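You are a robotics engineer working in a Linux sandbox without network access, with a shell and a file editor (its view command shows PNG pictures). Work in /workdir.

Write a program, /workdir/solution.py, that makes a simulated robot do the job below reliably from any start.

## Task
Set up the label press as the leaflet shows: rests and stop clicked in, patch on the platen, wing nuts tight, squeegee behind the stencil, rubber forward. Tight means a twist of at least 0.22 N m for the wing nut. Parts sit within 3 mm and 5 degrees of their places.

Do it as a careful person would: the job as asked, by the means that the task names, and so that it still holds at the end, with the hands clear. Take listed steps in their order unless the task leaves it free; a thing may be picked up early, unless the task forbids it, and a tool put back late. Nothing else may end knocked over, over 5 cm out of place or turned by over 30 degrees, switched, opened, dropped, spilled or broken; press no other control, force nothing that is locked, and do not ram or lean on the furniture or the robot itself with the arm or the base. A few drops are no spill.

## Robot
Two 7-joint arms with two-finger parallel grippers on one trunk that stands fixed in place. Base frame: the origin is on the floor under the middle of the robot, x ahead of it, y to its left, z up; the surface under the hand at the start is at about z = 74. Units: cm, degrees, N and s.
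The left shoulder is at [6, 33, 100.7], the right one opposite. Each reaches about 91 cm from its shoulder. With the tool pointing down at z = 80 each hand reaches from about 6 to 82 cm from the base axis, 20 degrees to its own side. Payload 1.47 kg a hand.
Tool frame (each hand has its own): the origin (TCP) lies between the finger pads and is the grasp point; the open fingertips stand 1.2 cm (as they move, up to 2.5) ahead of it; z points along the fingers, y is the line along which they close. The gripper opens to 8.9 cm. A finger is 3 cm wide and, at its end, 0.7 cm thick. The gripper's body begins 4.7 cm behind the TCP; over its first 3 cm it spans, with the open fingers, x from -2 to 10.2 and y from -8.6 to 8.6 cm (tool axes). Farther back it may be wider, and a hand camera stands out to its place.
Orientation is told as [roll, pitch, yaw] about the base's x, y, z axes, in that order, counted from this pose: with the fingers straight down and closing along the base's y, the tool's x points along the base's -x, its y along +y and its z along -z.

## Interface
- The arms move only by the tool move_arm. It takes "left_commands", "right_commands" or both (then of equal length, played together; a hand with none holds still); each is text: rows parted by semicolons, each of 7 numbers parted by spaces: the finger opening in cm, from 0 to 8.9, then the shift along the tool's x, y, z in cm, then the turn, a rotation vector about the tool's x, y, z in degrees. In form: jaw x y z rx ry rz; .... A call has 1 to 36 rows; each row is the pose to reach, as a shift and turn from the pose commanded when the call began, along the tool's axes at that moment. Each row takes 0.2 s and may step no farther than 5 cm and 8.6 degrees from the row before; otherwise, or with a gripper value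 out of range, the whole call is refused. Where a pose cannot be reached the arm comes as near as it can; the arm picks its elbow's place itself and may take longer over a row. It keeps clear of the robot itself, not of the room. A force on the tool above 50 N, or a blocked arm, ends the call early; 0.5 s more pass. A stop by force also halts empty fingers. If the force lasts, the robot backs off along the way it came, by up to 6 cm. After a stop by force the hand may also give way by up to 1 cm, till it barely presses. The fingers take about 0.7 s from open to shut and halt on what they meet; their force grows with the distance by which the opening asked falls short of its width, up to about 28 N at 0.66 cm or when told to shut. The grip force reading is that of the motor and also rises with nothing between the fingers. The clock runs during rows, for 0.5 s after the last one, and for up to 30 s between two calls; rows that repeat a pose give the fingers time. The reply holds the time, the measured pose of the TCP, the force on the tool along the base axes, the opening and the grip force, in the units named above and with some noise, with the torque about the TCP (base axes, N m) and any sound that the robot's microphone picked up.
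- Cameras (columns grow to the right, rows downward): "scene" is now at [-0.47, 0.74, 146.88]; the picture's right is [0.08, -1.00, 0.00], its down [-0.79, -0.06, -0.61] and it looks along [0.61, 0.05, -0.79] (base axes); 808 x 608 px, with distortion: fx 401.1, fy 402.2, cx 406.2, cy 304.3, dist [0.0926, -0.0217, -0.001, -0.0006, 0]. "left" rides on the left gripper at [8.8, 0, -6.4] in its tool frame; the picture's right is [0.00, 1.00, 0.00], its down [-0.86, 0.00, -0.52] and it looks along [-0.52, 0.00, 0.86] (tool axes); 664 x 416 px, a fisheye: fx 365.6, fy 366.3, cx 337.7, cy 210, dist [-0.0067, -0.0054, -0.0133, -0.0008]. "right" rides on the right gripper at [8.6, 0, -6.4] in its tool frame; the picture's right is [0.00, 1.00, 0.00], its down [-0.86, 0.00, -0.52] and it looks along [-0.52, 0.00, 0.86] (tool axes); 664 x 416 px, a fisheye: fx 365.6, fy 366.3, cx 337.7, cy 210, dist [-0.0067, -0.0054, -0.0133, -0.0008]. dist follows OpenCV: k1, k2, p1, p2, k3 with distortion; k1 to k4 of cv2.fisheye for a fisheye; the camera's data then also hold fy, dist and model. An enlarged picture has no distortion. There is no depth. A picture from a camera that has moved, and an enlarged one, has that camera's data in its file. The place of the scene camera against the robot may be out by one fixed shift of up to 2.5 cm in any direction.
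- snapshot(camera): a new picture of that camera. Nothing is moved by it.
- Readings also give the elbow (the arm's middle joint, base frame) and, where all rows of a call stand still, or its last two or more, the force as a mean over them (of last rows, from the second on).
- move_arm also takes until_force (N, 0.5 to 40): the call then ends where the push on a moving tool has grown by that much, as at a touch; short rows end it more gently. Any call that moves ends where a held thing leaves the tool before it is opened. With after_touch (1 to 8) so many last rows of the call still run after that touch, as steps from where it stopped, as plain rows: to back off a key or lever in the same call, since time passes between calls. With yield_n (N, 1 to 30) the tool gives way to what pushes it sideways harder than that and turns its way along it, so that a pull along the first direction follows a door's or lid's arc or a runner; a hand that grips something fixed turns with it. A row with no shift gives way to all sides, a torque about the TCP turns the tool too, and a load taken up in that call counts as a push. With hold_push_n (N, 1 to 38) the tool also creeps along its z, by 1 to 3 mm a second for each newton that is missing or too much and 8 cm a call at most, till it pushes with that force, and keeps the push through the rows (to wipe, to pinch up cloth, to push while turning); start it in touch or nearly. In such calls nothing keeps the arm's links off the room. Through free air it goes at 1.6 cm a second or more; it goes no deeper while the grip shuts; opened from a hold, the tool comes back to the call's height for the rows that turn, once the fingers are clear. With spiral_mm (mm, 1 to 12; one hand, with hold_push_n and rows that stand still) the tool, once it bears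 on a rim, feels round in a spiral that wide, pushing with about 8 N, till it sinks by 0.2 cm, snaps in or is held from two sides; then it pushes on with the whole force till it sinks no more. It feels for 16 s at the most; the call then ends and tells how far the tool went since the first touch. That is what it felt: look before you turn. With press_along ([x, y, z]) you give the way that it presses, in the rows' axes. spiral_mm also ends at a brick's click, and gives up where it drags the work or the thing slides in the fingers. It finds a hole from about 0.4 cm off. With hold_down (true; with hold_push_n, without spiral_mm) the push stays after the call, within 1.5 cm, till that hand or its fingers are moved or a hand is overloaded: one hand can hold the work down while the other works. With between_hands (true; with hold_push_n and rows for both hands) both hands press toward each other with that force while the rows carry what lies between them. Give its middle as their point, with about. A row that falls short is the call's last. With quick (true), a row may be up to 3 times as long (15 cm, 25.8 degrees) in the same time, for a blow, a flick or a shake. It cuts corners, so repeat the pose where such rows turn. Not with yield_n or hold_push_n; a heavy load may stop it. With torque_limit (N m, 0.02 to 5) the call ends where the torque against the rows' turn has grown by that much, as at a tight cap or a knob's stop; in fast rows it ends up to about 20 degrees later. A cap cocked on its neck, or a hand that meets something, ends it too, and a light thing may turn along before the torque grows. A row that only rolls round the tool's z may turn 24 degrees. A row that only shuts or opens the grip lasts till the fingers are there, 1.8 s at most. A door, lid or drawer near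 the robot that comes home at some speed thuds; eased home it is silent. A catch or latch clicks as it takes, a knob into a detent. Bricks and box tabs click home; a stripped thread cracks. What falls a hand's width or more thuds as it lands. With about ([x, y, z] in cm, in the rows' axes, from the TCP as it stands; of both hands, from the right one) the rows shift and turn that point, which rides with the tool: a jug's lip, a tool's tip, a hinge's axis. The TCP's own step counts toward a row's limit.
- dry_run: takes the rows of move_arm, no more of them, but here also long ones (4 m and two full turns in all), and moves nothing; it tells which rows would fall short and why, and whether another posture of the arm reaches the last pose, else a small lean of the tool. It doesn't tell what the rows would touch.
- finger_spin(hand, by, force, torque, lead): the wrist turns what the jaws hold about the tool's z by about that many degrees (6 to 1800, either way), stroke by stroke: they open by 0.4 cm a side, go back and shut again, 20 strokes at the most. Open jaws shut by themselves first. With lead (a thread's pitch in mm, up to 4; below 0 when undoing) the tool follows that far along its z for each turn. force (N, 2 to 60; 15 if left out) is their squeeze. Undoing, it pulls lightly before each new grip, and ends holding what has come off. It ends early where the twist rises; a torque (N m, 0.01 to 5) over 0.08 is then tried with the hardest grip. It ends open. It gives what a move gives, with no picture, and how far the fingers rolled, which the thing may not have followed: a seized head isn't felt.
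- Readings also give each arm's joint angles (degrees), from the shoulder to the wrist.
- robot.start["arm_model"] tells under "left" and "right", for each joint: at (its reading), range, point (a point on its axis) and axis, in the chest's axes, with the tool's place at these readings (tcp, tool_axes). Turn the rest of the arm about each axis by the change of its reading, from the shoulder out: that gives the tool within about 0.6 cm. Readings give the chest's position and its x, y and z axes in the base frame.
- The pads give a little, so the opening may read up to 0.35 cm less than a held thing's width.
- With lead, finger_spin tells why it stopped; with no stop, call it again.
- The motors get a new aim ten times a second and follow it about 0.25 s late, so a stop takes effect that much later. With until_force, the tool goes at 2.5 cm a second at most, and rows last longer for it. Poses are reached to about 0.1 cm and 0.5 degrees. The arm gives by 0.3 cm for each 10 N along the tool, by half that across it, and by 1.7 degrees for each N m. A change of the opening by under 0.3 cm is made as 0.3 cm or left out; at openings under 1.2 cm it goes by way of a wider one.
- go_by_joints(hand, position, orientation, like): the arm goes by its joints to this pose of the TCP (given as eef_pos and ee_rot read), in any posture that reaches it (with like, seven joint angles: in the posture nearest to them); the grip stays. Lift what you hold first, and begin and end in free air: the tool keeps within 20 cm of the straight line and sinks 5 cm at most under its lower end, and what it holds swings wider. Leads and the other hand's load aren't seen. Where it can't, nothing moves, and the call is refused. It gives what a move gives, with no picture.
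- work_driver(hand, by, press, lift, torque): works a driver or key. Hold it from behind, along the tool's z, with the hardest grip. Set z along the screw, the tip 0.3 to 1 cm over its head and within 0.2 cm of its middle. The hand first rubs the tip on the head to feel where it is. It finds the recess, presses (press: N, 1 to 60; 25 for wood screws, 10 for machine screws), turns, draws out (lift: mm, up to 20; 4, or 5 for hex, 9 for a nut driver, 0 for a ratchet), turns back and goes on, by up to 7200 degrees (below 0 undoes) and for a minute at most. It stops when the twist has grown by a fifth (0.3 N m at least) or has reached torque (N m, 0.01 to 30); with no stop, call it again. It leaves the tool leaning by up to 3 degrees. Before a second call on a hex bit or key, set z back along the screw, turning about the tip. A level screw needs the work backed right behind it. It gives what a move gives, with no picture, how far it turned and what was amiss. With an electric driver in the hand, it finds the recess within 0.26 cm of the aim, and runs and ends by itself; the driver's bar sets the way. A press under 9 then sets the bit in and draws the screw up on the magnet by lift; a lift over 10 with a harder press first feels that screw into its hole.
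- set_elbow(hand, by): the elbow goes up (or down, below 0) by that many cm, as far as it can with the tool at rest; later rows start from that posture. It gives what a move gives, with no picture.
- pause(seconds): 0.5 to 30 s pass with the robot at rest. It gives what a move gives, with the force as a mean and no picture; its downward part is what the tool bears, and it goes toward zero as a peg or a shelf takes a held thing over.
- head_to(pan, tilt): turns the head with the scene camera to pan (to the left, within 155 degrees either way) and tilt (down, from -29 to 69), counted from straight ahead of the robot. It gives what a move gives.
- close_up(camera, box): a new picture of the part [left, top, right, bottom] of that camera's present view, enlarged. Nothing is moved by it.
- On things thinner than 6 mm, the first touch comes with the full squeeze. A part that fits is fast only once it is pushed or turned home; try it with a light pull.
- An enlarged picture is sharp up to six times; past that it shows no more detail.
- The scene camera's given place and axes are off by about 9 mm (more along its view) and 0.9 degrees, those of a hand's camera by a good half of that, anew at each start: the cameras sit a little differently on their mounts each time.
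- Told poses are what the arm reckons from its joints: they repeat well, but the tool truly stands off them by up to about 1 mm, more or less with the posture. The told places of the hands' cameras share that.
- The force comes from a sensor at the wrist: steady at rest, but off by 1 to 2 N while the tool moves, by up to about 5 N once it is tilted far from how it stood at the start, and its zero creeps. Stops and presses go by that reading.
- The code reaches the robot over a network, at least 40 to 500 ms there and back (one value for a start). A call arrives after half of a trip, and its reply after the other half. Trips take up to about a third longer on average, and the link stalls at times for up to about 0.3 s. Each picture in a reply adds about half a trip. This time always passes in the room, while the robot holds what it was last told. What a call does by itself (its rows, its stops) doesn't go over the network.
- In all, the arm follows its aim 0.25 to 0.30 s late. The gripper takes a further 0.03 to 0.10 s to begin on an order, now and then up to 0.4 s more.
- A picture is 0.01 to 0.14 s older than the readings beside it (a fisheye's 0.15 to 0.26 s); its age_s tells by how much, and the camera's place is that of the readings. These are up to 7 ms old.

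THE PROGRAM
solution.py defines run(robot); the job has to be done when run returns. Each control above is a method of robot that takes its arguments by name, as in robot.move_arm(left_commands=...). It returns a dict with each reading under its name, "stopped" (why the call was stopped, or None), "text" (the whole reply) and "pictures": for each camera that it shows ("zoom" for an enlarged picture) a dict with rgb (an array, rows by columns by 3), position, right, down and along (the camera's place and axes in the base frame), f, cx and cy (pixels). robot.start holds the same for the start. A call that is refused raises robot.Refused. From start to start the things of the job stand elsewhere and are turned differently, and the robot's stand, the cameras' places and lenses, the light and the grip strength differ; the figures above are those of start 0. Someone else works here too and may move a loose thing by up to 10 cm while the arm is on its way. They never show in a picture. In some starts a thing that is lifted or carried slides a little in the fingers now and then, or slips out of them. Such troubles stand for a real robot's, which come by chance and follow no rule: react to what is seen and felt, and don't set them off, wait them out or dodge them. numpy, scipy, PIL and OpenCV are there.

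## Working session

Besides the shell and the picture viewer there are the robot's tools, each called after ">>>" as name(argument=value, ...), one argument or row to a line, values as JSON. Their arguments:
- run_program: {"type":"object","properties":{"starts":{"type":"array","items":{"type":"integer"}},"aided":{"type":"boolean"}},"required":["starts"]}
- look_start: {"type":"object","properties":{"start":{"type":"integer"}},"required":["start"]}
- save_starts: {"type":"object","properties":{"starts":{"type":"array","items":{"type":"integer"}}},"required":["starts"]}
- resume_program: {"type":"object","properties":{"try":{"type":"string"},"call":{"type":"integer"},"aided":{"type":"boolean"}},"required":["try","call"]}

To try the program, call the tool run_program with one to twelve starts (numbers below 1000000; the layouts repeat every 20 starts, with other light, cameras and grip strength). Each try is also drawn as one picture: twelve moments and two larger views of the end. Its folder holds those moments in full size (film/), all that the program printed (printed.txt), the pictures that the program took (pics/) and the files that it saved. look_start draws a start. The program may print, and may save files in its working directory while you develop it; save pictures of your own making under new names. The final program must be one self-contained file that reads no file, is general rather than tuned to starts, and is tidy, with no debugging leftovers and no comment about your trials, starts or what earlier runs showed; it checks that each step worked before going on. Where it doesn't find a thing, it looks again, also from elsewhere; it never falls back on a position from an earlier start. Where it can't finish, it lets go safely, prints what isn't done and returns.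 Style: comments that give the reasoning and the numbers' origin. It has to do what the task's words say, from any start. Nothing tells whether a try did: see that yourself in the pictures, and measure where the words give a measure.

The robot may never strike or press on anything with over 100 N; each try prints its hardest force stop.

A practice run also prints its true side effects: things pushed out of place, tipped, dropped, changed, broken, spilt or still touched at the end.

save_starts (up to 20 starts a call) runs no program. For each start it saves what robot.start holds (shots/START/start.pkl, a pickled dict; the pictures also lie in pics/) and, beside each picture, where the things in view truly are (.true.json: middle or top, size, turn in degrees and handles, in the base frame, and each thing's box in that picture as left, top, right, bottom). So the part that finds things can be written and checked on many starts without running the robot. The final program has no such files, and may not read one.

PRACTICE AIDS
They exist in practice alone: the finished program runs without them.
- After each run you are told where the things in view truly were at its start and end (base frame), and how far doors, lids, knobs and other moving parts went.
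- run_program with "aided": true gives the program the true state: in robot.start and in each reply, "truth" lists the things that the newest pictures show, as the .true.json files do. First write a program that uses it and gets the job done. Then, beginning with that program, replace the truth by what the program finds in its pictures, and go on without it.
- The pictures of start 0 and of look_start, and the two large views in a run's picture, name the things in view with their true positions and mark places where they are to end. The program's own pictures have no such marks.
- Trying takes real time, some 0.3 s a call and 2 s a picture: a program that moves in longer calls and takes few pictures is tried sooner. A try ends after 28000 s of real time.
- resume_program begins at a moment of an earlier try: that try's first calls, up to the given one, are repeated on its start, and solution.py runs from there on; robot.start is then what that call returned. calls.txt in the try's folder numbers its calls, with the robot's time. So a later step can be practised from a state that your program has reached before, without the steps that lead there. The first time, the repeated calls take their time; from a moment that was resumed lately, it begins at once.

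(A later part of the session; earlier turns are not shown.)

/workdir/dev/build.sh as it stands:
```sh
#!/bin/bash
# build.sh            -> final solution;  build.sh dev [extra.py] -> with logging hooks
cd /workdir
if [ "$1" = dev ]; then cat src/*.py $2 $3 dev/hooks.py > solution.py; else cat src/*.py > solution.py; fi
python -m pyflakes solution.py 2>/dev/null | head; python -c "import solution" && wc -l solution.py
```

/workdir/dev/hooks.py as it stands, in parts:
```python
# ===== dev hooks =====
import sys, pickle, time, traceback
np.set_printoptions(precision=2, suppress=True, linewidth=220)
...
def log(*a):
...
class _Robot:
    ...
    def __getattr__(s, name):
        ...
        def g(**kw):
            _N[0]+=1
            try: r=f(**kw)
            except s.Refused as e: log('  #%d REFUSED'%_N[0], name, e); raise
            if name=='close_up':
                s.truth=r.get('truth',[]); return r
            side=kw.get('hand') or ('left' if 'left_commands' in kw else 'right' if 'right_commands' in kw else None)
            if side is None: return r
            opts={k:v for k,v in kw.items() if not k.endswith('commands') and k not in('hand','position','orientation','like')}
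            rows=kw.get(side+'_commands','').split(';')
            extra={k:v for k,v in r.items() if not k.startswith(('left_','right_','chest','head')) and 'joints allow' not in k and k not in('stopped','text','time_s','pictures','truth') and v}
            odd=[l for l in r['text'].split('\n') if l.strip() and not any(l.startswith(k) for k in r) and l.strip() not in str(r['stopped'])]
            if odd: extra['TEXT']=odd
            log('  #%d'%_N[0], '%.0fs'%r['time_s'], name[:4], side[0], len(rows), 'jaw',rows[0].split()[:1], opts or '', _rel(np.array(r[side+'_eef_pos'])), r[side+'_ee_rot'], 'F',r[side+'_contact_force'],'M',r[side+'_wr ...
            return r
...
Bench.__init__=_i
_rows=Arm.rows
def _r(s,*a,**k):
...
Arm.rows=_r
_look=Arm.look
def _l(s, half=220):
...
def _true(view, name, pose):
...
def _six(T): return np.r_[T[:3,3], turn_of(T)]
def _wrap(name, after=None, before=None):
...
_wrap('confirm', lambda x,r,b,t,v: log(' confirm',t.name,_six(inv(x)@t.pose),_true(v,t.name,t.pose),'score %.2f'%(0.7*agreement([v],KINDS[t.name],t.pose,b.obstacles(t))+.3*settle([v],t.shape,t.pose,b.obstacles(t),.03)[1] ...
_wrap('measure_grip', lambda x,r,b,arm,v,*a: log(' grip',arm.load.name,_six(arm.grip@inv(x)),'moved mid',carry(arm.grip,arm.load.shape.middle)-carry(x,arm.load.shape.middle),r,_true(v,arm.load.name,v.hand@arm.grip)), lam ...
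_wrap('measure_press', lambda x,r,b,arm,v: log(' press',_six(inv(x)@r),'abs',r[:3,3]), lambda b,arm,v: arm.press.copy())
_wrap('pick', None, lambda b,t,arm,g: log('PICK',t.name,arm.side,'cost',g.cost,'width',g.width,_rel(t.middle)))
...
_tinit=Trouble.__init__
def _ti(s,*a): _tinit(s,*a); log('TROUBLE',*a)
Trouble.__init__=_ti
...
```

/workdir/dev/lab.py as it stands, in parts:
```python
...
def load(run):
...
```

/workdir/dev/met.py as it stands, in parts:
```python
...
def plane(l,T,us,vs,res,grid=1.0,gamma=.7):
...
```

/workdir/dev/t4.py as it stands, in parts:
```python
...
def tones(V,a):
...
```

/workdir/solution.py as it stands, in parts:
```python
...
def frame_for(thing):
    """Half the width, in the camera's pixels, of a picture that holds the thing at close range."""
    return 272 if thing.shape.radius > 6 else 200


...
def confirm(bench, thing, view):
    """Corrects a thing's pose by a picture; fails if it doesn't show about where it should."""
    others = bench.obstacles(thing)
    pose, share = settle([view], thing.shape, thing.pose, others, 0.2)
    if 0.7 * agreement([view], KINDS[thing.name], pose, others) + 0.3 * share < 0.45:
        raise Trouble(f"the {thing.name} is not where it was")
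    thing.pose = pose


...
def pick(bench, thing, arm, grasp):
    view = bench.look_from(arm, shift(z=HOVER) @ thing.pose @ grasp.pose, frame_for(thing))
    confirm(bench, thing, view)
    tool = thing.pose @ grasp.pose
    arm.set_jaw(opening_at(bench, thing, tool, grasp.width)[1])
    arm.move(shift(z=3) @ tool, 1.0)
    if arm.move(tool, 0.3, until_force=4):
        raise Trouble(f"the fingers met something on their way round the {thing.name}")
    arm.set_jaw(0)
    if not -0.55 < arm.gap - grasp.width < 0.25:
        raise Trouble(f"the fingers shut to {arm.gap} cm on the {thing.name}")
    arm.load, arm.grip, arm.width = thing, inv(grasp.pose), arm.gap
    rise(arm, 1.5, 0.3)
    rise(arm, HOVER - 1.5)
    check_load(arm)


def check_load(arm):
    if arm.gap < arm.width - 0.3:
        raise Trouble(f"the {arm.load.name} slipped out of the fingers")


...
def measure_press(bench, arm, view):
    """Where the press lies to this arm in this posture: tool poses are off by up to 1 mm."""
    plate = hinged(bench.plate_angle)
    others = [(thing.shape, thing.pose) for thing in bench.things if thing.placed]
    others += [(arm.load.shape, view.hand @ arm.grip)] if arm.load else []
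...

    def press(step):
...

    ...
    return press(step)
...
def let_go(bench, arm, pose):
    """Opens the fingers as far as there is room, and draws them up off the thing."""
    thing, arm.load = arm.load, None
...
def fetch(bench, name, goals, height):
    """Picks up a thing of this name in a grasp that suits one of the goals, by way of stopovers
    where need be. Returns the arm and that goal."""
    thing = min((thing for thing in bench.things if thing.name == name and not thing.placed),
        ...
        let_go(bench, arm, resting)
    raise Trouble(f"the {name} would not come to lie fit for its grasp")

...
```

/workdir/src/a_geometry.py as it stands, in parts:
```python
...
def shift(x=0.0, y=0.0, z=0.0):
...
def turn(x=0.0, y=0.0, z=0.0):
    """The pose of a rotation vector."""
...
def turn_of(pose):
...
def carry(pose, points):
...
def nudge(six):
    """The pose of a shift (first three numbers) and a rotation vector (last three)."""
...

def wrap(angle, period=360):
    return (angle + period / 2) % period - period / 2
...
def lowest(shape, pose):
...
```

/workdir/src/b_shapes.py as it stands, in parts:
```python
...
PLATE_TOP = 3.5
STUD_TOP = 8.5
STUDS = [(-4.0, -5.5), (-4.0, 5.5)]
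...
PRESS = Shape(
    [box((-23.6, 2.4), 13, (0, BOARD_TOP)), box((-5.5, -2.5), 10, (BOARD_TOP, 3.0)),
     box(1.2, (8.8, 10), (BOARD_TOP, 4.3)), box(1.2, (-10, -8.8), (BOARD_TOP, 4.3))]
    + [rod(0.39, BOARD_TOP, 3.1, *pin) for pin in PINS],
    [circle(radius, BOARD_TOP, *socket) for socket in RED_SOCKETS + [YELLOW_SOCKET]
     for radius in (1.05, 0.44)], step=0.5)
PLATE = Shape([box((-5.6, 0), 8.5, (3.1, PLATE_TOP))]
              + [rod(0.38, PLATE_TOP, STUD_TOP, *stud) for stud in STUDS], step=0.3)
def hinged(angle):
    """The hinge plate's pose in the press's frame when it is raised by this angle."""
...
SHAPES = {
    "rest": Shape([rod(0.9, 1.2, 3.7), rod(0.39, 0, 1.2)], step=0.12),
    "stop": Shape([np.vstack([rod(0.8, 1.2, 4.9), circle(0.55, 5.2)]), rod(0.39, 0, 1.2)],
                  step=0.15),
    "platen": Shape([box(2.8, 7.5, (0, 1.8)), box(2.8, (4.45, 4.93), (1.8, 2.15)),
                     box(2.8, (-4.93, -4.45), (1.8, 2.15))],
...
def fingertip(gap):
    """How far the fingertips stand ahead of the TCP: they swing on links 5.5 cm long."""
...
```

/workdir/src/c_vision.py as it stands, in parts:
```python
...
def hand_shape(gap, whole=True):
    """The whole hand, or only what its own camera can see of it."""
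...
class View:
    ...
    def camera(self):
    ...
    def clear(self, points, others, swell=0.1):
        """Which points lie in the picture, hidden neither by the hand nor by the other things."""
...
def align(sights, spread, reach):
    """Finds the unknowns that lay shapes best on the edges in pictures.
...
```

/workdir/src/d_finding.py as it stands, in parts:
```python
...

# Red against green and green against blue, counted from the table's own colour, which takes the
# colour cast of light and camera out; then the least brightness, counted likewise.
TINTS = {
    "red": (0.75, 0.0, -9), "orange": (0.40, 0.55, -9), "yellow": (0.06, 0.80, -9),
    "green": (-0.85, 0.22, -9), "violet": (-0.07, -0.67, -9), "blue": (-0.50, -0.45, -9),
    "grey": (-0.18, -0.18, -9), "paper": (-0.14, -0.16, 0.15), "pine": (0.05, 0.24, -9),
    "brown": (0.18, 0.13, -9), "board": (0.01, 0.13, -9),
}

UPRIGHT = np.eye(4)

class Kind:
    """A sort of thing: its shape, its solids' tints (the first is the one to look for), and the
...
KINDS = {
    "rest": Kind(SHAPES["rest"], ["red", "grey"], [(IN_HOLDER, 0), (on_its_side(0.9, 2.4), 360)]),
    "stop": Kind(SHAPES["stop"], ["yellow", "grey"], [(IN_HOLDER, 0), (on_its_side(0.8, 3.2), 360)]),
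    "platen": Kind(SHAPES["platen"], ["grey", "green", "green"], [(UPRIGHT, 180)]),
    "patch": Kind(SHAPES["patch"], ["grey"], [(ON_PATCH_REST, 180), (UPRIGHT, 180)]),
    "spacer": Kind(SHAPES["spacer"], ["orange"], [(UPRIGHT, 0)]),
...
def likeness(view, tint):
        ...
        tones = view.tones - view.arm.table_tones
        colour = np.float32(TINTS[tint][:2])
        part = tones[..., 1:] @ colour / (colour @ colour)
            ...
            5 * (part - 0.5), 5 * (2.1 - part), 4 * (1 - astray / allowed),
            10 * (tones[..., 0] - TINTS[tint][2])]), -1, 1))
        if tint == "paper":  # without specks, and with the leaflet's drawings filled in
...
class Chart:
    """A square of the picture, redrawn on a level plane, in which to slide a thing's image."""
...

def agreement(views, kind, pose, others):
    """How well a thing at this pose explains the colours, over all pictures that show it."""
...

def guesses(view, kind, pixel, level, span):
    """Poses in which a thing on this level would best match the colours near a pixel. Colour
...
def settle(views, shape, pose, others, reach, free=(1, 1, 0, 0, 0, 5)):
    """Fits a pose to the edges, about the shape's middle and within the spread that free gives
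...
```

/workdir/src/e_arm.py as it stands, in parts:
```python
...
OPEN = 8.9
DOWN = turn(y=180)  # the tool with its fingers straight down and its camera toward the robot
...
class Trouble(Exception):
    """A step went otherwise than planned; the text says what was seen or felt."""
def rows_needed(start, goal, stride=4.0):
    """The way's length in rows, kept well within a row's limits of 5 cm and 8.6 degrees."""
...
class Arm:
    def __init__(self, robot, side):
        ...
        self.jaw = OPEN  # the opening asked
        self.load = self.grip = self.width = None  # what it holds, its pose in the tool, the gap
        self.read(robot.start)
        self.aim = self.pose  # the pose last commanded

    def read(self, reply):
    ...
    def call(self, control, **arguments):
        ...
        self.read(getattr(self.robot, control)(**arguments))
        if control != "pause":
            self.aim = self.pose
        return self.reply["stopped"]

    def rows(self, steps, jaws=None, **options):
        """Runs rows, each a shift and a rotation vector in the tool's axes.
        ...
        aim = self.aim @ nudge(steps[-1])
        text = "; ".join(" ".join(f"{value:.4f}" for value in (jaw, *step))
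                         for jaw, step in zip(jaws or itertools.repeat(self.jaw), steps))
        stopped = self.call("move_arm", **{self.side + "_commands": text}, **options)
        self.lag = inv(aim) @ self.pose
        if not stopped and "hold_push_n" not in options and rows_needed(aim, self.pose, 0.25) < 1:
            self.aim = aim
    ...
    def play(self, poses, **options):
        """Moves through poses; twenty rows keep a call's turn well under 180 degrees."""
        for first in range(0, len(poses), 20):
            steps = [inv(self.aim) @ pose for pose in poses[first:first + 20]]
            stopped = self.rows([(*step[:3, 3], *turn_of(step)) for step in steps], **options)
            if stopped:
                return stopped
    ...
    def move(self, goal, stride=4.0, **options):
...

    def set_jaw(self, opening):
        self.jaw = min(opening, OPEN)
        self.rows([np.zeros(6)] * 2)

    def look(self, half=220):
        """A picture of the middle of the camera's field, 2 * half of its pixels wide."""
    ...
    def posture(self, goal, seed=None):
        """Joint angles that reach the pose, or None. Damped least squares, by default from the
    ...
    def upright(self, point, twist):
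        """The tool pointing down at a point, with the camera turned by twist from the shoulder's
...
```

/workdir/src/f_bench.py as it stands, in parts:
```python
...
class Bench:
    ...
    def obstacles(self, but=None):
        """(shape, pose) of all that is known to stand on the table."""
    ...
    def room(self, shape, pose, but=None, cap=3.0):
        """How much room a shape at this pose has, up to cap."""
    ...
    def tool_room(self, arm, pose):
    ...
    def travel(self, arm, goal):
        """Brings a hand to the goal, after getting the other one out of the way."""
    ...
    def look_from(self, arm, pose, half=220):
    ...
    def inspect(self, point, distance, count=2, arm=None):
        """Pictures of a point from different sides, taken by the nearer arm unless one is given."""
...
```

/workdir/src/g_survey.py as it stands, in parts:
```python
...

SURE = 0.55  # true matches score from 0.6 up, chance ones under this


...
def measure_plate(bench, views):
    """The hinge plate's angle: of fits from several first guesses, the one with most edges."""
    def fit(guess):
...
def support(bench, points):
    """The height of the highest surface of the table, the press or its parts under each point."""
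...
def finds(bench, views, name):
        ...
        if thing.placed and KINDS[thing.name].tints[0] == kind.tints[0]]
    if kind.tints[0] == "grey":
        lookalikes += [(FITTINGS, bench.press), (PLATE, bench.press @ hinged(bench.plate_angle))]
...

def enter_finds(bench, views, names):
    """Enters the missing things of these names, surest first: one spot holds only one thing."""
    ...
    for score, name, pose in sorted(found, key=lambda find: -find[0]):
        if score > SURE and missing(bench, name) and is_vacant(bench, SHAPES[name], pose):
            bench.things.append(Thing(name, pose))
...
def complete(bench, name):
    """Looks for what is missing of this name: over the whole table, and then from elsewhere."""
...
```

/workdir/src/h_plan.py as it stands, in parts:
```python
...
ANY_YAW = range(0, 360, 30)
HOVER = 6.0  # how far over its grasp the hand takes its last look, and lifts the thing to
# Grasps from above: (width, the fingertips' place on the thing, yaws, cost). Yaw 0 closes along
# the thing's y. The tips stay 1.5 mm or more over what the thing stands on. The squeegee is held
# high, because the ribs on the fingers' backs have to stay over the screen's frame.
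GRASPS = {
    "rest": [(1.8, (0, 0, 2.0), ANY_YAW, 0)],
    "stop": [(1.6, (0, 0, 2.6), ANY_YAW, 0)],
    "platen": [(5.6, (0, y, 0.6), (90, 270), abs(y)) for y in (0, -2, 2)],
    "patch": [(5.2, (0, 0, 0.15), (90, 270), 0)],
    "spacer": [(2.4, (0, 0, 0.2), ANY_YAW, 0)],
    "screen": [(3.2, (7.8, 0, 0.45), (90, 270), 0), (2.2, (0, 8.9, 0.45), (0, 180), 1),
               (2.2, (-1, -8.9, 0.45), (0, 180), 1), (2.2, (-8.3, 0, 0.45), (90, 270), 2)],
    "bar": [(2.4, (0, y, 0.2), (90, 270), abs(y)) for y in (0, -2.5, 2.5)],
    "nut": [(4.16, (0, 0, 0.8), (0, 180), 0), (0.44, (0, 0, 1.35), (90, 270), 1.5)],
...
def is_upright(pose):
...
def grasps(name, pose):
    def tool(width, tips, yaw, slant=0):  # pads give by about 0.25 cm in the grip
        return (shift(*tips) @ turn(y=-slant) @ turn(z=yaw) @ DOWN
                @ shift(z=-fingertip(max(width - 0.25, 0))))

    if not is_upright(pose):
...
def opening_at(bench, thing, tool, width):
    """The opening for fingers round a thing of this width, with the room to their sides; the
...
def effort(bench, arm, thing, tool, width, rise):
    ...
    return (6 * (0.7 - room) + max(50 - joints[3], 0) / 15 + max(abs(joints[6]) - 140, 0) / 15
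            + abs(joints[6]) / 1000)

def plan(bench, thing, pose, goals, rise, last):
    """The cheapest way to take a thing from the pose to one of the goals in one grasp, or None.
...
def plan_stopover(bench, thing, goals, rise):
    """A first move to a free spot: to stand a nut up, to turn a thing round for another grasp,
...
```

```bash
cd /workdir; python - <<'E'
def sub(f,a,b,n=1):
    s=open(f).read(); assert a in s,(f,a); open(f,'w').write(s.replace(a,b) if n==0 else s.replace(a,b,n))
f='src/d_finding.py'
s=open(f).read(); a=s.index("# Red against green and green against blue, counted"); b=s.index("UPRIGHT = ")
s=s[:a]+'''# Red against green and green against blue, counted from the table's own colour, which takes the
# colour cast of light and camera out. Two tints also have a range of brightness, counted likewise.
TINTS = {
    "red": (0.75, 0.0), "orange": (0.40, 0.55), "yellow": (0.06, 0.80), "green": (-0.85, 0.22),
    "violet": (-0.07, -0.67), "grey": (-0.18, -0.18), "black": (-0.18, -0.18),
    "paper": (-0.14, -0.16), "pine": (0.05, 0.24), "brown": (0.18, 0.13), "board": (0.01, 0.13),
}
BRIGHTNESS = {"paper": (0.15, 9), "black": (-9, -0.05)}

'''+s[b:]
s=s.replace('''Kind(SHAPES["patch"], ["grey"]''','''Kind(SHAPES["patch"], ["black"]''')
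s=s.replace("colour = np.float32(TINTS[tint][:2])","colour, (least, most) = np.float32(TINTS[tint]), BRIGHTNESS.get(tint, (-9, 9))")
s=s.replace("10 * (tones[..., 0] - TINTS[tint][2])]), -1, 1))","10 * (tones[..., 0] - least), 10 * (most - tones[..., 0])]), -1, 1))")
a=s.index("def agreement("); b=s.index("def guesses(")
s=s[:a]+'''def shown(view, shape, pose, others):
    """The share of a thing that a picture holds; 0 if it is far off or much of it is hidden."""
    points = carry(pose, shape.points[::len(shape.points) // 40])
    share = view.clear(points, []).mean() if norm(view.camera[:3, 3] - pose[:3, 3]) < 65 else 0
    return share if share > 0.4 and view.clear(points, others, -0.1).mean() > 0.6 * share else 0


def agreement(views, kind, pose, others):
    """How well a thing at this pose explains the colours, over all pictures that show it."""
    shares = [shown(view, kind.shape, pose, others) for view in views]
    return sum(Chart(view, kind, pose, kind.shape.radius / 12).slide(pose)[0]
               for view, share in zip(views, shares) if share) / max(sum(shares), 0.8)


'''+s[b:]
open(f,'w').write(s)

f='src/g_survey.py'
sub(f,'''SURE = 0.55  # true matches score from 0.6 up, chance ones under this
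''','''# True matches score from 0.6 up in the overview and from 0.7 up at close range.
LIKELY, SURE = 0.55, 0.65
''')
sub(f,'''    if kind.tints[0] == "grey":''','''    if kind.tints[0] in ("grey", "black"):''')
sub(f,"def enter_finds(bench, views, names):","def enter_finds(bench, views, names, least=LIKELY):")
sub(f,"if score > SURE and","if score > least and")

f='src/h_plan.py'
sub(f,'''    def tool(width, tips, yaw, slant=0):  # pads give by about 0.25 cm in the grip
        return (shift(*tips) @ turn(y=-slant) @ turn(z=yaw) @ DOWN
                @ shift(z=-fingertip(max(width - 0.25, 0))))
''','''    def tool(width, tips, yaw, slant=0):
        return shift(*tips) @ turn(y=-slant) @ turn(z=yaw) @ DOWN @ shift(z=-fingertip(width))
''')
sub(f,'"patch": [(5.2, (0, 0, 0.15)','"patch": [(5.2, (0, 0, -0.08)')
sub(f,'"spacer": [(2.4, (0, 0, 0.2)','"spacer": [(2.4, (0, 0, 0.1)')
sub(f,'"bar": [(2.4, (0, y, 0.2)','"bar": [(2.4, (0, y, 0.1)')
sub(f,'"platen": [(5.6, (0, y, 0.6)','"platen": [(5.6, (0, y, 0.3)')
sub(f,'(3.2, (7.8, 0, 0.45)','(3.2, (7.8, 0, 0.3)')
sub(f,'''the thing's y. The tips stay 1.5 mm or more over what the thing stands on. The squeegee is held
# high, because the ribs on the fingers' backs have to stay over the screen's frame.''','''the thing's y. The tips go as deep as what it stands on allows, as it may slide in the grip. The
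# squeegee is held high, because the ribs on the fingers' backs must stay over the screen's frame.''')
sub(f,'''            + abs(joints[6]) / 1000)''','''            + abs(joints[6]) / 1000 + abs(tool[1, 3] - arm.shoulder[1]) / 100)''')

f='src/e_arm.py'
sub(f,'''        self.load = self.grip = self.width = None  # what it holds, its pose in the tool, the gap
''','''        self.load = self.grip = self.width = None  # what it holds, its pose in the tool, the gap
        self.seen = None  # the load's pose in the tool as the camera made it out
        self.sounds = ""  # what the microphone has picked up during this arm's calls
''')
sub(f,'''        if control != "pause":
''','''        self.sounds += str(self.reply.get("heard", ""))
        if control != "pause":
''')
sub(f,'''    def set_jaw(self, opening):''','''    def home_in(self, goal):
        """Goes to a near pose, and makes up for the joints' lag, by halves so as not to swing."""
        self.move(goal, 1.0)
        for _ in range(3):
            if rows_needed(self.pose, goal, 0.08) < 1:
                break
            self.aim = self.aim @ nudge(six_of(inv(self.aim) @ self.pose) / 2)
            self.play([goal])

    def set_jaw(self, opening):''')
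sub(f,'''            steps = [inv(self.aim) @ pose for pose in poses[first:first + 20]]
            stopped = self.rows([(*step[:3, 3], *turn_of(step)) for step in steps], **options)
''','''            steps = [six_of(inv(self.aim) @ pose) for pose in poses[first:first + 20]]
            stopped = self.rows(steps, **options)
''')
sub(f,'''    def rows(self, steps, jaws=None, **options):''','''    def rows(self, steps, **options):''')
sub(f,'''        text = "; ".join(" ".join(f"{value:.4f}" for value in (jaw, *step))
                         for jaw, step in zip(jaws or itertools.repeat(self.jaw), steps))
''','''        text = "; ".join(" ".join(f"{value:.4f}" for value in (self.jaw, *step)) for step in steps)
''')
sub(f,"        self.lag = inv(aim) @ self.pose\n","")
sub(f,'''        self.rows([np.zeros(6)] * 2)
''','''        return self.rows([np.zeros(6)] * 2)
''')
sub('src/a_geometry.py','''def wrap(''','''def six_of(pose):
    return np.r_[pose[:3, 3], turn_of(pose)]


def wrap(''')
E
cat > src/i_handling.py <<'E'


# ---------------------------------------------------------------------------------------------
# Picking up and putting down
# ---------------------------------------------------------------------------------------------

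SEATED = 0.35  # heights are known to about 0.2 cm; a part on top of its pin stands 0.7 or more higher


def frame_for(thing):
    """Half the width, in the camera's pixels, of a picture that holds the thing at close range."""
    return 272 if thing.shape.radius > 6 else 200


def loose(bench, name):
    return [thing for thing in bench.things if thing.name == name and not thing.placed]


def review(bench, thing):
    """Finds a loose thing afresh in close pictures from two sides, or seeks it elsewhere. Its
    neighbours are sought anew too, where the pictures show their places empty."""
    def has_gone(other):
        others = bench.obstacles(other)
        return (any(shown(view, other.shape, other.pose, others) > 0.9 for view in views)
                and agreement(views, KINDS[other.name], other.pose, others) < 0.2)

    views = bench.inspect(thing.middle, 21 + thing.shape.radius)
    gone = [other for name in KINDS for other in loose(bench, name)
            if other is thing or norm(other.middle - thing.middle) < 15 and has_gone(other)]
    bench.things = [other for other in bench.things if other not in gone]
    enter_finds(bench, views, {other.name for other in gone}, SURE)
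    complete(bench, thing.name)
    return min(loose(bench, thing.name), key=lambda other: norm(other.middle - thing.middle))


def confirm(bench, thing, view):
    """Corrects a thing's pose by a picture; fails if it doesn't show about where it should."""
    others = bench.obstacles(thing)
    pose, share = settle([view], thing.shape, thing.pose, others, 0.2)
    if 0.7 * agreement([view], KINDS[thing.name], pose, others) + 0.3 * share < 0.45:
        raise Trouble(f"the {thing.name} is not where it was")
    thing.pose = pose


def rise(arm, height, stride=1.0):
    return arm.move(shift(z=height) @ arm.aim, stride)


def squeeze(arm, width):
    """Grips a thing of this width; returns whether the fingers halted on it. Asking 0.8 cm less
    gives the full force, and keeps empty fingers from swinging on down into the table."""
    stopped = arm.set_jaw(width - 0.8 if width > 2 else 0)
    return not stopped and -0.3 < arm.gap - width < 0.25


def holds(arm):
    return arm.load is not None and arm.gap > arm.width - 0.3


def check_load(arm):
    if not holds(arm):
        raise Trouble(f"the {arm.load.name} slipped out of the fingers")


def fit_in_hand(view, shape, grip, others):
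    """A held thing's pose in the tool, and the share of its edges found. Flat pads leave it free
    to slide and to turn only in their own plane."""
    middle = shift(*carry(grip, shape.middle))

    def moved(step):
        return middle @ nudge(step) @ inv(middle) @ grip

    sight = view, shape, lambda step: inv(view.camera) @ view.hand @ moved(step), others
    step, share = align([sight], [0.3, 0.1, 0.3, 0.5, 2, 0.5], 0.15)
    return moved(step), share


def pick(bench, thing, arm, grasp):
    view = bench.look_from(arm, shift(z=HOVER) @ thing.pose @ grasp.pose, frame_for(thing))
    confirm(bench, thing, view)
    tool = thing.pose @ grasp.pose
    arm.set_jaw(opening_at(bench, thing, tool, grasp.width)[1])
    arm.home_in(shift(z=3) @ tool)
    if arm.move(tool, 0.3, until_force=4):
        raise Trouble(f"the fingers met something on their way round the {thing.name}")
    if not squeeze(arm, grasp.width):
        raise Trouble(f"the fingers shut to {arm.gap} cm where the {thing.name} was")
    x, _, z = (inv(tool) @ arm.pose)[:3, 3]  # across the pads, their closing has centred it
    grip = inv(grasp.pose @ shift(x, 0, z))
    arm.seen, share = fit_in_hand(arm.look(frame_for(thing)), thing.shape, grip, bench.obstacles(thing))
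    if share < 0.45 or norm(carry(arm.seen, thing.shape.middle) - carry(grip, thing.shape.middle)) > 1:
        raise Trouble(f"the {thing.name} doesn't sit in the fingers as it should")
    arm.load, arm.grip, arm.width = thing, grip, arm.gap
    if rise(arm, 1.5, 0.3) or rise(arm, HOVER - 1.5):
        raise Trouble(f"the {thing.name} did not come up")
    check_load(arm)


def watch_load(arm):
    """Takes a picture, and follows the load if it has slid in the fingers, most likely downward.

    Rounded edges make a fit err along the sight line by up to 0.5 cm, but alike in each picture;
    so only the change since the grasp counts, and only beyond its scatter of 0.2 cm.
    """
    check_load(arm)
    shape, view = arm.load.shape, arm.look(frame_for(arm.load))
    down = -arm.pose[2, :3] * (1, 0, 1)
    fits = [(*fit_in_hand(view, shape, shift(*down * slide) @ arm.seen, []), slide)
            for slide in (0, 0.35, 0.7, 1.05, 1.4)]
    seen, share, _ = max(fits, key=lambda fit: fit[1] - 0.04 * fit[2])
    if share < 0.45:
        raise Trouble(f"the {arm.load.name} has turned in the fingers")
    if norm(carry(seen, shape.corners) - carry(arm.seen, shape.corners), axis=1).mean() > 0.2:
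        arm.grip, arm.seen = seen @ inv(arm.seen) @ arm.grip, seen
    return view


def measure_press(bench, arm, view):
    """Where the press lies to this arm in this posture: tool poses are off by up to 1 mm."""
    plate = hinged(bench.plate_angle)
    others = [(thing.shape, thing.pose) for thing in bench.things if thing.placed]
    others += [(arm.load.shape, view.hand @ arm.grip)] if arm.load else []
    back, middle = inv(view.camera), arm.press @ shift(x=-10)

    def press(step):
        return middle @ shift(*step[:2]) @ turn(z=step[2]) @ shift(x=10)

    sights = [(view, PRESS, lambda step: back @ press(step), others + [(PLATE, arm.press @ plate)]),
              (view, PLATE, lambda step: back @ press(step) @ plate, others)]
    return press(align(sights, [0.1, 0.1, 0.2], 0.12)[0])


def lower(arm, goal, beyond=0.4):
    """Lowers the load straight down till it meets something; returns how far over the goal it is."""
    height = (goal @ inv(arm.grip))[2, 3]
    arm.move(shift(z=height - beyond - arm.pose[2, 3]) @ arm.aim, 0.15, until_force=4)
    return arm.pose[2, 3] - height


def seat(arm, goal, entry):
    """Puts the load on its pins or in its hole, which it first meets entry over the goal. There
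    is only 0.5 mm of play, so it often lands on the rim and has to feel its way in."""
    for _ in range(2):
        arm.home_in(shift(z=entry + 0.5) @ goal @ inv(arm.grip))
        over = lower(arm, goal)
        if over > SEATED and holds(arm):
            arm.rows([np.zeros(6)] * 3, hold_push_n=8, spiral_mm=4,
                     press_along=(-arm.pose[2, :3]).round(4).tolist())
            over = lower(arm, goal)
        if over <= SEATED or not holds(arm):  # if it has slipped out here, it may have fallen right
            return
        rise(arm, entry + 2 - over, 0.4)
        watch_load(arm)
    raise Trouble(f"the {arm.load.name} stays {over:.1f} cm over its place")


def let_go(bench, arm, pose):
    """Opens the fingers as far as there is room, and draws them up off the thing."""
    thing, arm.load = arm.load, None
    thing.pose = pose
    arm.set_jaw(opening_at(bench, thing, arm.pose, arm.width + 0.2)[1])
    rise(arm, HOVER)


def put_down(bench, arm, goal, resting):
    """Sets the load down on the table, or back in its holder."""
    bench.travel(arm, shift(z=4) @ goal @ inv(arm.grip))
    with contextlib.suppress(Trouble):  # however it has turned, it is lowered till it touches
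        watch_load(arm)
    check_load(arm)
    seat(arm, goal, 1.2)
    let_go(bench, arm, resting)


def fetch(bench, name, goals, height):
    """Picks up a thing of this name in a grasp that suits one of the goals, by way of stopovers
    where need be. Returns the arm and that goal."""
    complete(bench, name)
    thing = min(loose(bench, name),
                key=lambda thing: (not is_upright(thing.pose), norm(thing.middle - goals[0][:3, 3])))
    for _ in range(4):
        thing = review(bench, thing)
        direct = plan(bench, thing, thing.pose, goals, height, last=True)
        if direct:
            pick(bench, thing, direct.arm, direct.grasp)
            return direct.arm, direct.goal
        (_, arm, grasp, goal), resting = plan_stopover(bench, thing, goals, height)
        pick(bench, thing, arm, grasp)
        put_down(bench, arm, goal, resting)
    raise Trouble(f"the {name} would not come to lie fit for its grasp")


def withdraw(bench, arm):
    """After trouble: puts back what the hand holds, and leaves it empty and clear of the work."""
    if holds(arm):
        try:
            put_down(bench, arm, arm.load.pose, arm.load.pose)
        except (Trouble, arm.robot.Refused):
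            if holds(arm):
                lower(arm, shift(z=bench.level - lowest(arm.load.shape, arm.pose @ arm.grip))
                      @ arm.pose @ arm.grip)
                let_go(bench, arm, arm.pose @ arm.grip)
    if arm.load:  # lost: it is sought first under the place where that happened
        thing, arm.load = arm.load, None
        pose = arm.pose @ arm.grip
        floor = support(bench, carry(pose, [thing.shape.middle]))[0]
        thing.pose = shift(z=floor - lowest(thing.shape, pose)) @ pose
    if bench.tool_room(arm, arm.pose) < 2:
        arm.set_jaw(max(arm.jaw, arm.gap + 0.6))
        rise(arm, HOVER)
E
cat > src/j_steps.py <<'E'


# ---------------------------------------------------------------------------------------------
# The leaflet's steps
# ---------------------------------------------------------------------------------------------

def handiest(bench, arms, tools):
    """Of these arms and tool poses, the pair that has reach and room with the least strain."""
    def strain(option):
        arm, tool = option
        joints = arm.posture(tool)
        if joints is None or bench.room(hand_shape(OPEN), shift(z=HOVER) @ tool) < 1:
            return np.inf
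        return max(70 - joints[3], 0) + abs(joints[6] - arm.joints[6]) / 10 + max(abs(joints[6]) - 140, 0)

    best = min(itertools.product(arms, tools), key=strain)
    if strain(best) == np.inf:
        raise Trouble(f"no hand gets to {tools[0][:3, 3].round()}")
    return best


def fold_plate(bench):
    """Shut fingers push the plate down along its arc, between the studs and 1 cm from its edge.
    They touch it with their near edge, so their middle goes 0.6 cm farther back."""
    def tool(angle, start, off=0.0):
        point = carry(bench.press @ hinged(angle), (-4.6, 0, PLATE_TOP + off))
        return shift(*point + 0.6 * bench.press[:3, 0] + (0, 0, fingertip(0)) - start[:3, 3]) @ start

    angle = bench.plate_angle
    arm, start = handiest(bench, bench.arms, [tool(angle, bench.press @ turn(z=yaw) @ DOWN, 1)
                                              for yaw in (90, 270)])
    bench.travel(arm, shift(z=HOVER) @ start)
    arm.set_jaw(0)
    if not arm.move(start, 1.0, until_force=6):
        arm.move(tool(angle, start), 0.2, until_force=6)
        for part in np.array_split(np.arange(angle, -4, -2.5), 2):
            arm.play([tool(max(step, -2), start) for step in part], until_force=25)
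    rise(arm, 7)
    arm.set_jaw(OPEN)
    measure_plate(bench, [arm.look()])
    if abs(bench.plate_angle) > 3:
        measure_plate(bench, bench.inspect(carry(bench.press, (-2, 0, PLATE_TOP)), 25))
    if abs(bench.plate_angle) > 3:
        raise Trouble(f"the hinge plate stands at {bench.plate_angle:.0f} degrees")
    bench.plate_angle = 0.0


def bring(bench, name, place, yaws, entry):
    """Fetches a part and seats it at a place on the press. Returns the arm and the part's pose."""
    goals = [bench.press @ shift(*place) @ turn(z=yaw) for yaw in yaws]
    arm, goal = fetch(bench, name, goals, entry + 2)
    if name == "nut":  # with the wrist wound back, for a long first turn
        goal = wound(arm, carry(goal @ inv(arm.grip), (0, 0, 0)), WOUND_BACK) @ arm.grip
    bench.travel(arm, shift(z=entry + 2) @ goal @ inv(arm.grip))
    goal = measure_press(bench, arm, watch_load(arm)) @ inv(bench.press) @ goal
    arm.sounds = ""
    seat(arm, goal, entry)
    return arm, goal


def check_place(bench, arm, thing):
    """Sees that a part lies at its place, with a margin on the task's 3 mm and 5 degrees."""
    arm.set_jaw(OPEN)
    goal, view = thing.pose, arm.look(frame_for(thing))
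    thing.pose, share = settle([view], thing.shape, goal, bench.obstacles(thing), 0.15)
    miss = inv(goal) @ thing.pose
    if share < 0.45:
        raise Trouble(f"the {thing.name} doesn't show at its place")
    # Pins and studs leave less play than that; what the picture says beyond it is its own error.
    if norm(miss[:2, 3]) > (0.2 if thing.name in ("patch", "squeegee") else 0.45) or norm(turn_of(miss)) > 3:
        raise Trouble(f"the {thing.name} lies {norm(miss[:2, 3]):.2f} cm off its place")
    thing.placed = True


def lay(bench, *part):
    arm, goal = bring(bench, *part)
    thing = arm.load
    let_go(bench, arm, goal)
    check_place(bench, arm, thing)


def click_in(bench, name, socket):
    """A peg drops in to 1 mm short of home; shut fingers then press on its top till it snaps."""
    arm, goal = bring(bench, name, (*socket, 0.7), ANY_YAW, 1.1)
    peg = arm.load
    let_go(bench, arm, goal)
    check_place(bench, arm, peg)
    top = carry(peg.pose, (0, 0, peg.shape.corners[:, 2].max() + fingertip(0)))
    arm, tool = handiest(bench, [arm], [arm.upright(top, twist) for twist in range(30, 331, 30)])
    bench.travel(arm, shift(z=3) @ tool)
    arm.set_jaw(0)
    arm.home_in(shift(z=1) @ tool)
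    unloaded = arm.force[2]
    touched = arm.move(shift(z=-0.5) @ tool, 0.15, until_force=4)
    for _ in range(9):  # arm and fingers give 0.4 cm for about 7 N; a push fit takes up to 45 N
        if not touched or "snap" in arm.sounds or arm.force[2] - unloaded > 40:
            break
        if arm.rows([(0, 0, depth, 0, 0, 0) for depth in (0.1, 0.2, 0.3, 0.4)]):
            break
    over, push = arm.pose[2, 3] - tool[2, 3], arm.force[2] - unloaded
    rise(arm, HOVER)
    if not touched or abs(over) > SEATED or "snap" not in arm.sounds and push < 38:
        peg.placed = False
        raise Trouble(f"the {name} did not click in")


# ---------------------------------------------------------------------------------------------
# The wing nuts
# ---------------------------------------------------------------------------------------------

WING_SPAN = GRASPS["nut"][0][0]
NUT_GRIP = GRASPS["nut"][0][1][2] + fingertip(WING_SPAN)  # the TCP's height over the nut's foot
THREAD_START, BAR_TOP = 7.8, 7.1  # a nut slips 0.7 cm over the stud's tip before its thread takes
PITCH = 0.125  # M8
TIGHT = 0.32  # N m: the task's 0.22, with a margin for the sensor and the thread's own friction
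WOUND_BACK, WOUND_UP = 30, 320  # the wrist's range for clockwise turns


def wound(arm, point, progress):
    """The tool pointing down at a point, with the wrist this far through a clockwise turn."""
    return arm.upright(point, 180 + arm.sign * (progress - 180))


def progress_of(arm):
    start = wound(arm, arm.pose[:3, 3], 0)
    return turn_of(inv(start) @ arm.pose)[2] % 360


def roll(arm, angle, step, **options):
    """Turns the tool about its own axis, clockwise from above, in rows of at most this step."""
    angles = np.linspace(0, angle, int(abs(angle) / step) + 2)[1:]
    return arm.rows([(0, 0, 0, 0, 0, angle) for angle in angles], **options)


def start_nut(bench, stud):
    """Sets a nut on a stud and gives it a first turn under a light push; a pull tells that the
    thread has taken. Returns with the nut in the fingers."""
    arm, _ = bring(bench, "nut", (*stud, THREAD_START), ANY_YAW, STUD_TOP - THREAD_START)
    check_load(arm)
    for _ in range(2):
        roll(arm, (WOUND_UP - WOUND_BACK) / 2, 12, hold_push_n=4, torque_limit=0.15)
    height = arm.pose[2, 3]
    arm.move(shift(z=0.8) @ arm.aim, 0.08, until_force=7)
    check_load(arm)
    if arm.pose[2, 3] - height > 0.2:
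        rise(arm, 3)
        raise Trouble("the nut's thread did not take")
    nut, arm.load = arm.load, None
    nut.pose, nut.placed = arm.pose @ arm.grip, True
    return arm, nut


def regrip(bench, arm, nut):
    """Takes the nut anew by its wing tips, with the wrist wound back as far as they allow."""
    x, y, z = nut.pose[:3, 3]
    point = x, y, max(z, arm.press[2, 3] + BAR_TOP) + NUT_GRIP
    progress = progress_of(arm)
    arm.jaw = WING_SPAN + 1.2
    arm.rows([np.zeros(6)] + [six_of(inv(arm.aim) @ wound(arm, point, progress))])
    if progress - 180 > WOUND_BACK:
        roll(arm, -180, 22.6)
    if not squeeze(arm, WING_SPAN):
        raise Trouble(f"the fingers shut to {arm.gap} cm on the nut's wings")
E
cat > dev/x3.py <<'E'


def tighten(bench,arm,nut,upto):
    for k in range(20):
        regrip(bench,arm,nut); p=progress_of(arm)
        h=nut.pose[2,3]-arm.press[2,3]
        st=roll(arm,WOUND_UP-p,15 if h>7.3 else 6,torque_limit=.08)
        nut.pose=shift(z=-PITCH*(progress_of(arm)-p)/360)@nut.pose; log('nut z %.2f p %.0f'%(nut.pose[2,3]-arm.press[2,3],progress_of(arm)))
        if st: break
    if progress_of(arm)>240: regrip(bench,arm,nut)
    for k in range(40):
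        arm.rows([(0,0,0,0,0,i) for i in (1,2,3)])
        if abs(arm.torque[2])>upto or arm.sounds: break
    arm.set_jaw(5.4); rise(arm,3); v=arm.look(200); log(_true(v,'nut',nut.pose),[(e['centre'],e['yaw']) for e in v.truth if e['name']=='wing nut']); rise(arm,3)
def retry(bench,f,*a):
    for k in range(3):
        try: return f(bench,*a)
        except Trouble:
            for arm in bench.arms: withdraw(bench,arm)
def run(robot):
    bench=Bench(robot)
    for stud,upto in zip(STUDS,(.35,1.5)):
        arm,nut=retry(bench,start_nut,stud); tighten(bench,arm,nut,upto)
    retry(bench,lay,'squeegee',(-9.2,0,4.45),[0],2.7)
E
python - <<'E'
s=open('/workdir/dev/hooks.py').read()
a=s.index("_rows=Arm.rows"); b=s.index("_look=Arm.look"); s=s[:a]+s[b:]
a=s.index("_wrap('measure_grip'"); b=s.index("_wrap('measure_press'")
s=s[:a]+'''_F=[]
_wrap('fit_in_hand', lambda x,r,v,sh,g,o: _F.append((round(float(r[1]),2),*(carry(r[0],sh.middle)-carry(g,sh.middle)).round(2).tolist())))
def _pk(x,r,b,t,arm,g): log(' inhand',_F[-1]); _F.clear()
_wrap('pick',_pk)
def _wl(x,r,arm): log(' watch',arm.load.name,'fits',[f[0] for f in _F[-5:]],'first',_F[-5][1:],'APPLIED %s'%_six(inv(x)@arm.grip) if arm.grip is not x else '',_true(r,arm.load.name,r.hand@arm.grip)); _F.clear()
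_wrap('watch_load',_wl,lambda arm: arm.grip)
_S=[None]
_wrap('settle',lambda x,r,*a: _S.__setitem__(0,r[1]))
_cp=check_place
def check_place(b,arm,t):
    g=t.pose
    try: _cp(b,arm,t)
    finally:
        v=types.SimpleNamespace(truth=arm.robot.truth); log('CHECK',t.name,'share %.2f'%_S[0],'miss',_six(inv(g)@t.pose)[[0,1,5]],'fit',_true(v,t.name,t.pose),'goal',_true(v,t.name,g))
'''+s[b:]
s=s.replace("import sys, pickle,","import types, sys, pickle,")
s=s.replace("def _ti(s,*a): _tinit(s,*a); log('TROUBLE',*a)","def _ti(s,*a): _tinit(s,*a); log('TROUBLE',*a,_F or ''); _F.clear()")
s=s.replace("and 'joints allow' not in k","and 'joints allow' not in k and not k.startswith('stopped')")
open('/workdir/dev/hooks.py','w').write(s)
E
dev/build.sh dev dev/x3.py dev/state.py; cd dev; python t7.py 0 3 v | cut -c1-600
```

```text
1712 solution.py
{'rest': [(0.7,), (0.69,), (0.59, 0.9, 179)], 'stop': [(0.68,)], 'platen': [(0.79,), (0.46, 3.1, 0)], 'patch': [(0.86,), (0.77, 1.6, 0), (0.73, 2.1, 0), (0.64, 2.7, 1)], 'spacer': [(0.81,), (0.8,)], 'screen': [(0.84,), (0.77, 0.1, 179)], 'bar': [(0.87,), (0.46, 22.8, 16), (0.45, 20.2, 14)], 'nut': [(0.77,), (0.7,), (0.7,), (0.47, 0.4, 90)], 'squeegee': [(0.79,)], 'holder': [(0.79,), (0.5, 56.6, 35)]}
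009_start17 [64.52 -0.07 74.  ] 71.2 [ 4.    7.25 10.09 23.21] missing [] bad []
{'rest': [(0.63,), (0.62,)], 'stop': [(0.61,)], 'platen': [(0.74,)], 'patch': [(0.84,), (0.84,), (0.77, 1.9, 0), (0.77, 1.9, 0), (0.71, 1.8, 0)], 'spacer': [(0.8,), (0.79,)], 'screen': [(0.82,), (0.76, 0.1, 179)], 'bar': [(0.87,), (0.46, 15.8, 43)], 'nut': [(0.71,), (0.69,), (0.5, 0.5, 90), (0.49, 0.6, 90), (0.48, 0.5, 90), (0.48, 0.5, 90)], 'squeegee': [(0.69,)], 'holder': [(0.74,), (0.6, 72.2, 13), (0.6, 72.2, 13), (0.49, 0.5, 13), (0.46, 61.4, 13), (0.46, 58.0, 83)]}
010_start100 [69.67 10.02 74.05] 70.7 [ 2.74  5.04  6.46 21.43] missing [] bad []
{'rest': [(0.64,), (0.63,)], 'stop': [(0.63,)], 'platen': [(0.77,), (0.77,)], 'patch': [(0.85,), (0.85,), (0.77, 1.8, 1), (0.77, 1.8, 1), (0.73, 1.7, 0), (0.51, 90.5, 80)], 'spacer': [(0.81,), (0.81,)], 'screen': [(0.84,), (0.78, 1.1, 179)], 'bar': [(0.87,), (0.47, 25.0, 15), (0.46, 25.0, 15)], 'nut': [(0.77,), (0.73,), (0.73,), (0.49, 0.5, 90), (0.46, 0.7, 98), (0.46, 0.8, 91), (0.45, 0.8, 91)], 'squeegee': [(0.74,)], 'holder': [(0.7,), (0.7,), (0.59, 61.4, 0), (0.59, 61.4, 0)]}
010_start101 [64.59 14.9  74.03] 70.6 [ 2.88  5.76  7.33 23.83] missing [] bad []
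```

>>> resume_program(
  try="011_start18",
  call=548,
  aided=true,
)

```text
start 18: the program ran to its end; ended at 1468 s after 273 calls; force stops 0; side effects: none; picture: runs/013_start18/film.png
truly, at the start (base frame, cm): white platen middle [33.1, 35.7, 75.1], turned -100.0 degrees; black patch middle [45.1, -35.3, 75.8], turned -71.0 degrees; orange spacer middle [62.4, -15.0, 74.4], turned 163.0 degrees; orange spacer middle [65.9, -32.5, 74.4], turned 121.0 degrees; violet label screen middle [53.6, 39.6, 74.9], turned 117.0 degrees; clamp bar middle [26.5, 15.8, 74.5], turned 74.0 degrees; label squeegee middle [33.1, -28.2, 74.8], turned 149.0 degrees; red screen rest middle [51.6, -14.5, 76.6], turned -71.0 degrees; red screen rest middle [53.2, -19.3, 76.6], turned -71.0 degrees; yellow side stop middle [54.8, -24.0, 77.4], turned -71.0 degrees; wing nut middle [38.9, -16.3, 75.1], turned -108.0 degrees; wing nut middle [46.0, -26.0, 75.1], turned -103.0 degrees; blue hinge plate middle [54.1, 5.0, 79.3], turned to 70.0 degrees (shut 0.0, open 70.0); patch rest middle [45.1, -35.3, 74.8], turned -71.0 degrees; stop holder middle [53.2, -19.3, 75.0], turned -71.0 degrees
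truly, at the end (base frame, cm): violet label screen middle [42.7, 5.0, 79.2], turned -90.0 degrees; clamp bar middle [50.6, 5.0, 80.6], turned 90.0 degrees; label squeegee middle [45.4, 5.0, 79.3], turned 90.0 degrees; red screen rest middle [33.8, 12.0, 76.4], turned -35.0 degrees; red screen rest middle [33.8, -2.0, 76.4], turned -9.0 degrees; yellow side stop middle [45.0, -6.0, 77.2], turned -32.0 degrees; wing nut middle [50.6, -0.5, 82.2], turned 82.0 degrees; wing nut middle [50.6, 10.5, 82.2], turned 87.0 degrees; blue hinge plate middle [52.5, 5.0, 77.5], turned to -0.0 degrees (shut 0.0, open 70.0); stop holder middle [53.2, -19.3, 75.0], turned -72.0 degrees; press leaflet middle [76.9, 2.5, 87.3], turned -88.0 degrees; patch rest middle [45.1, -35.3, 74.8], turned -71.0 degrees
truly, parts that move: blue hinge plate turns from 0 (shut) to 70 (open) degrees: 70 at the start, -0 to 70 on the way, -0 at the end
```

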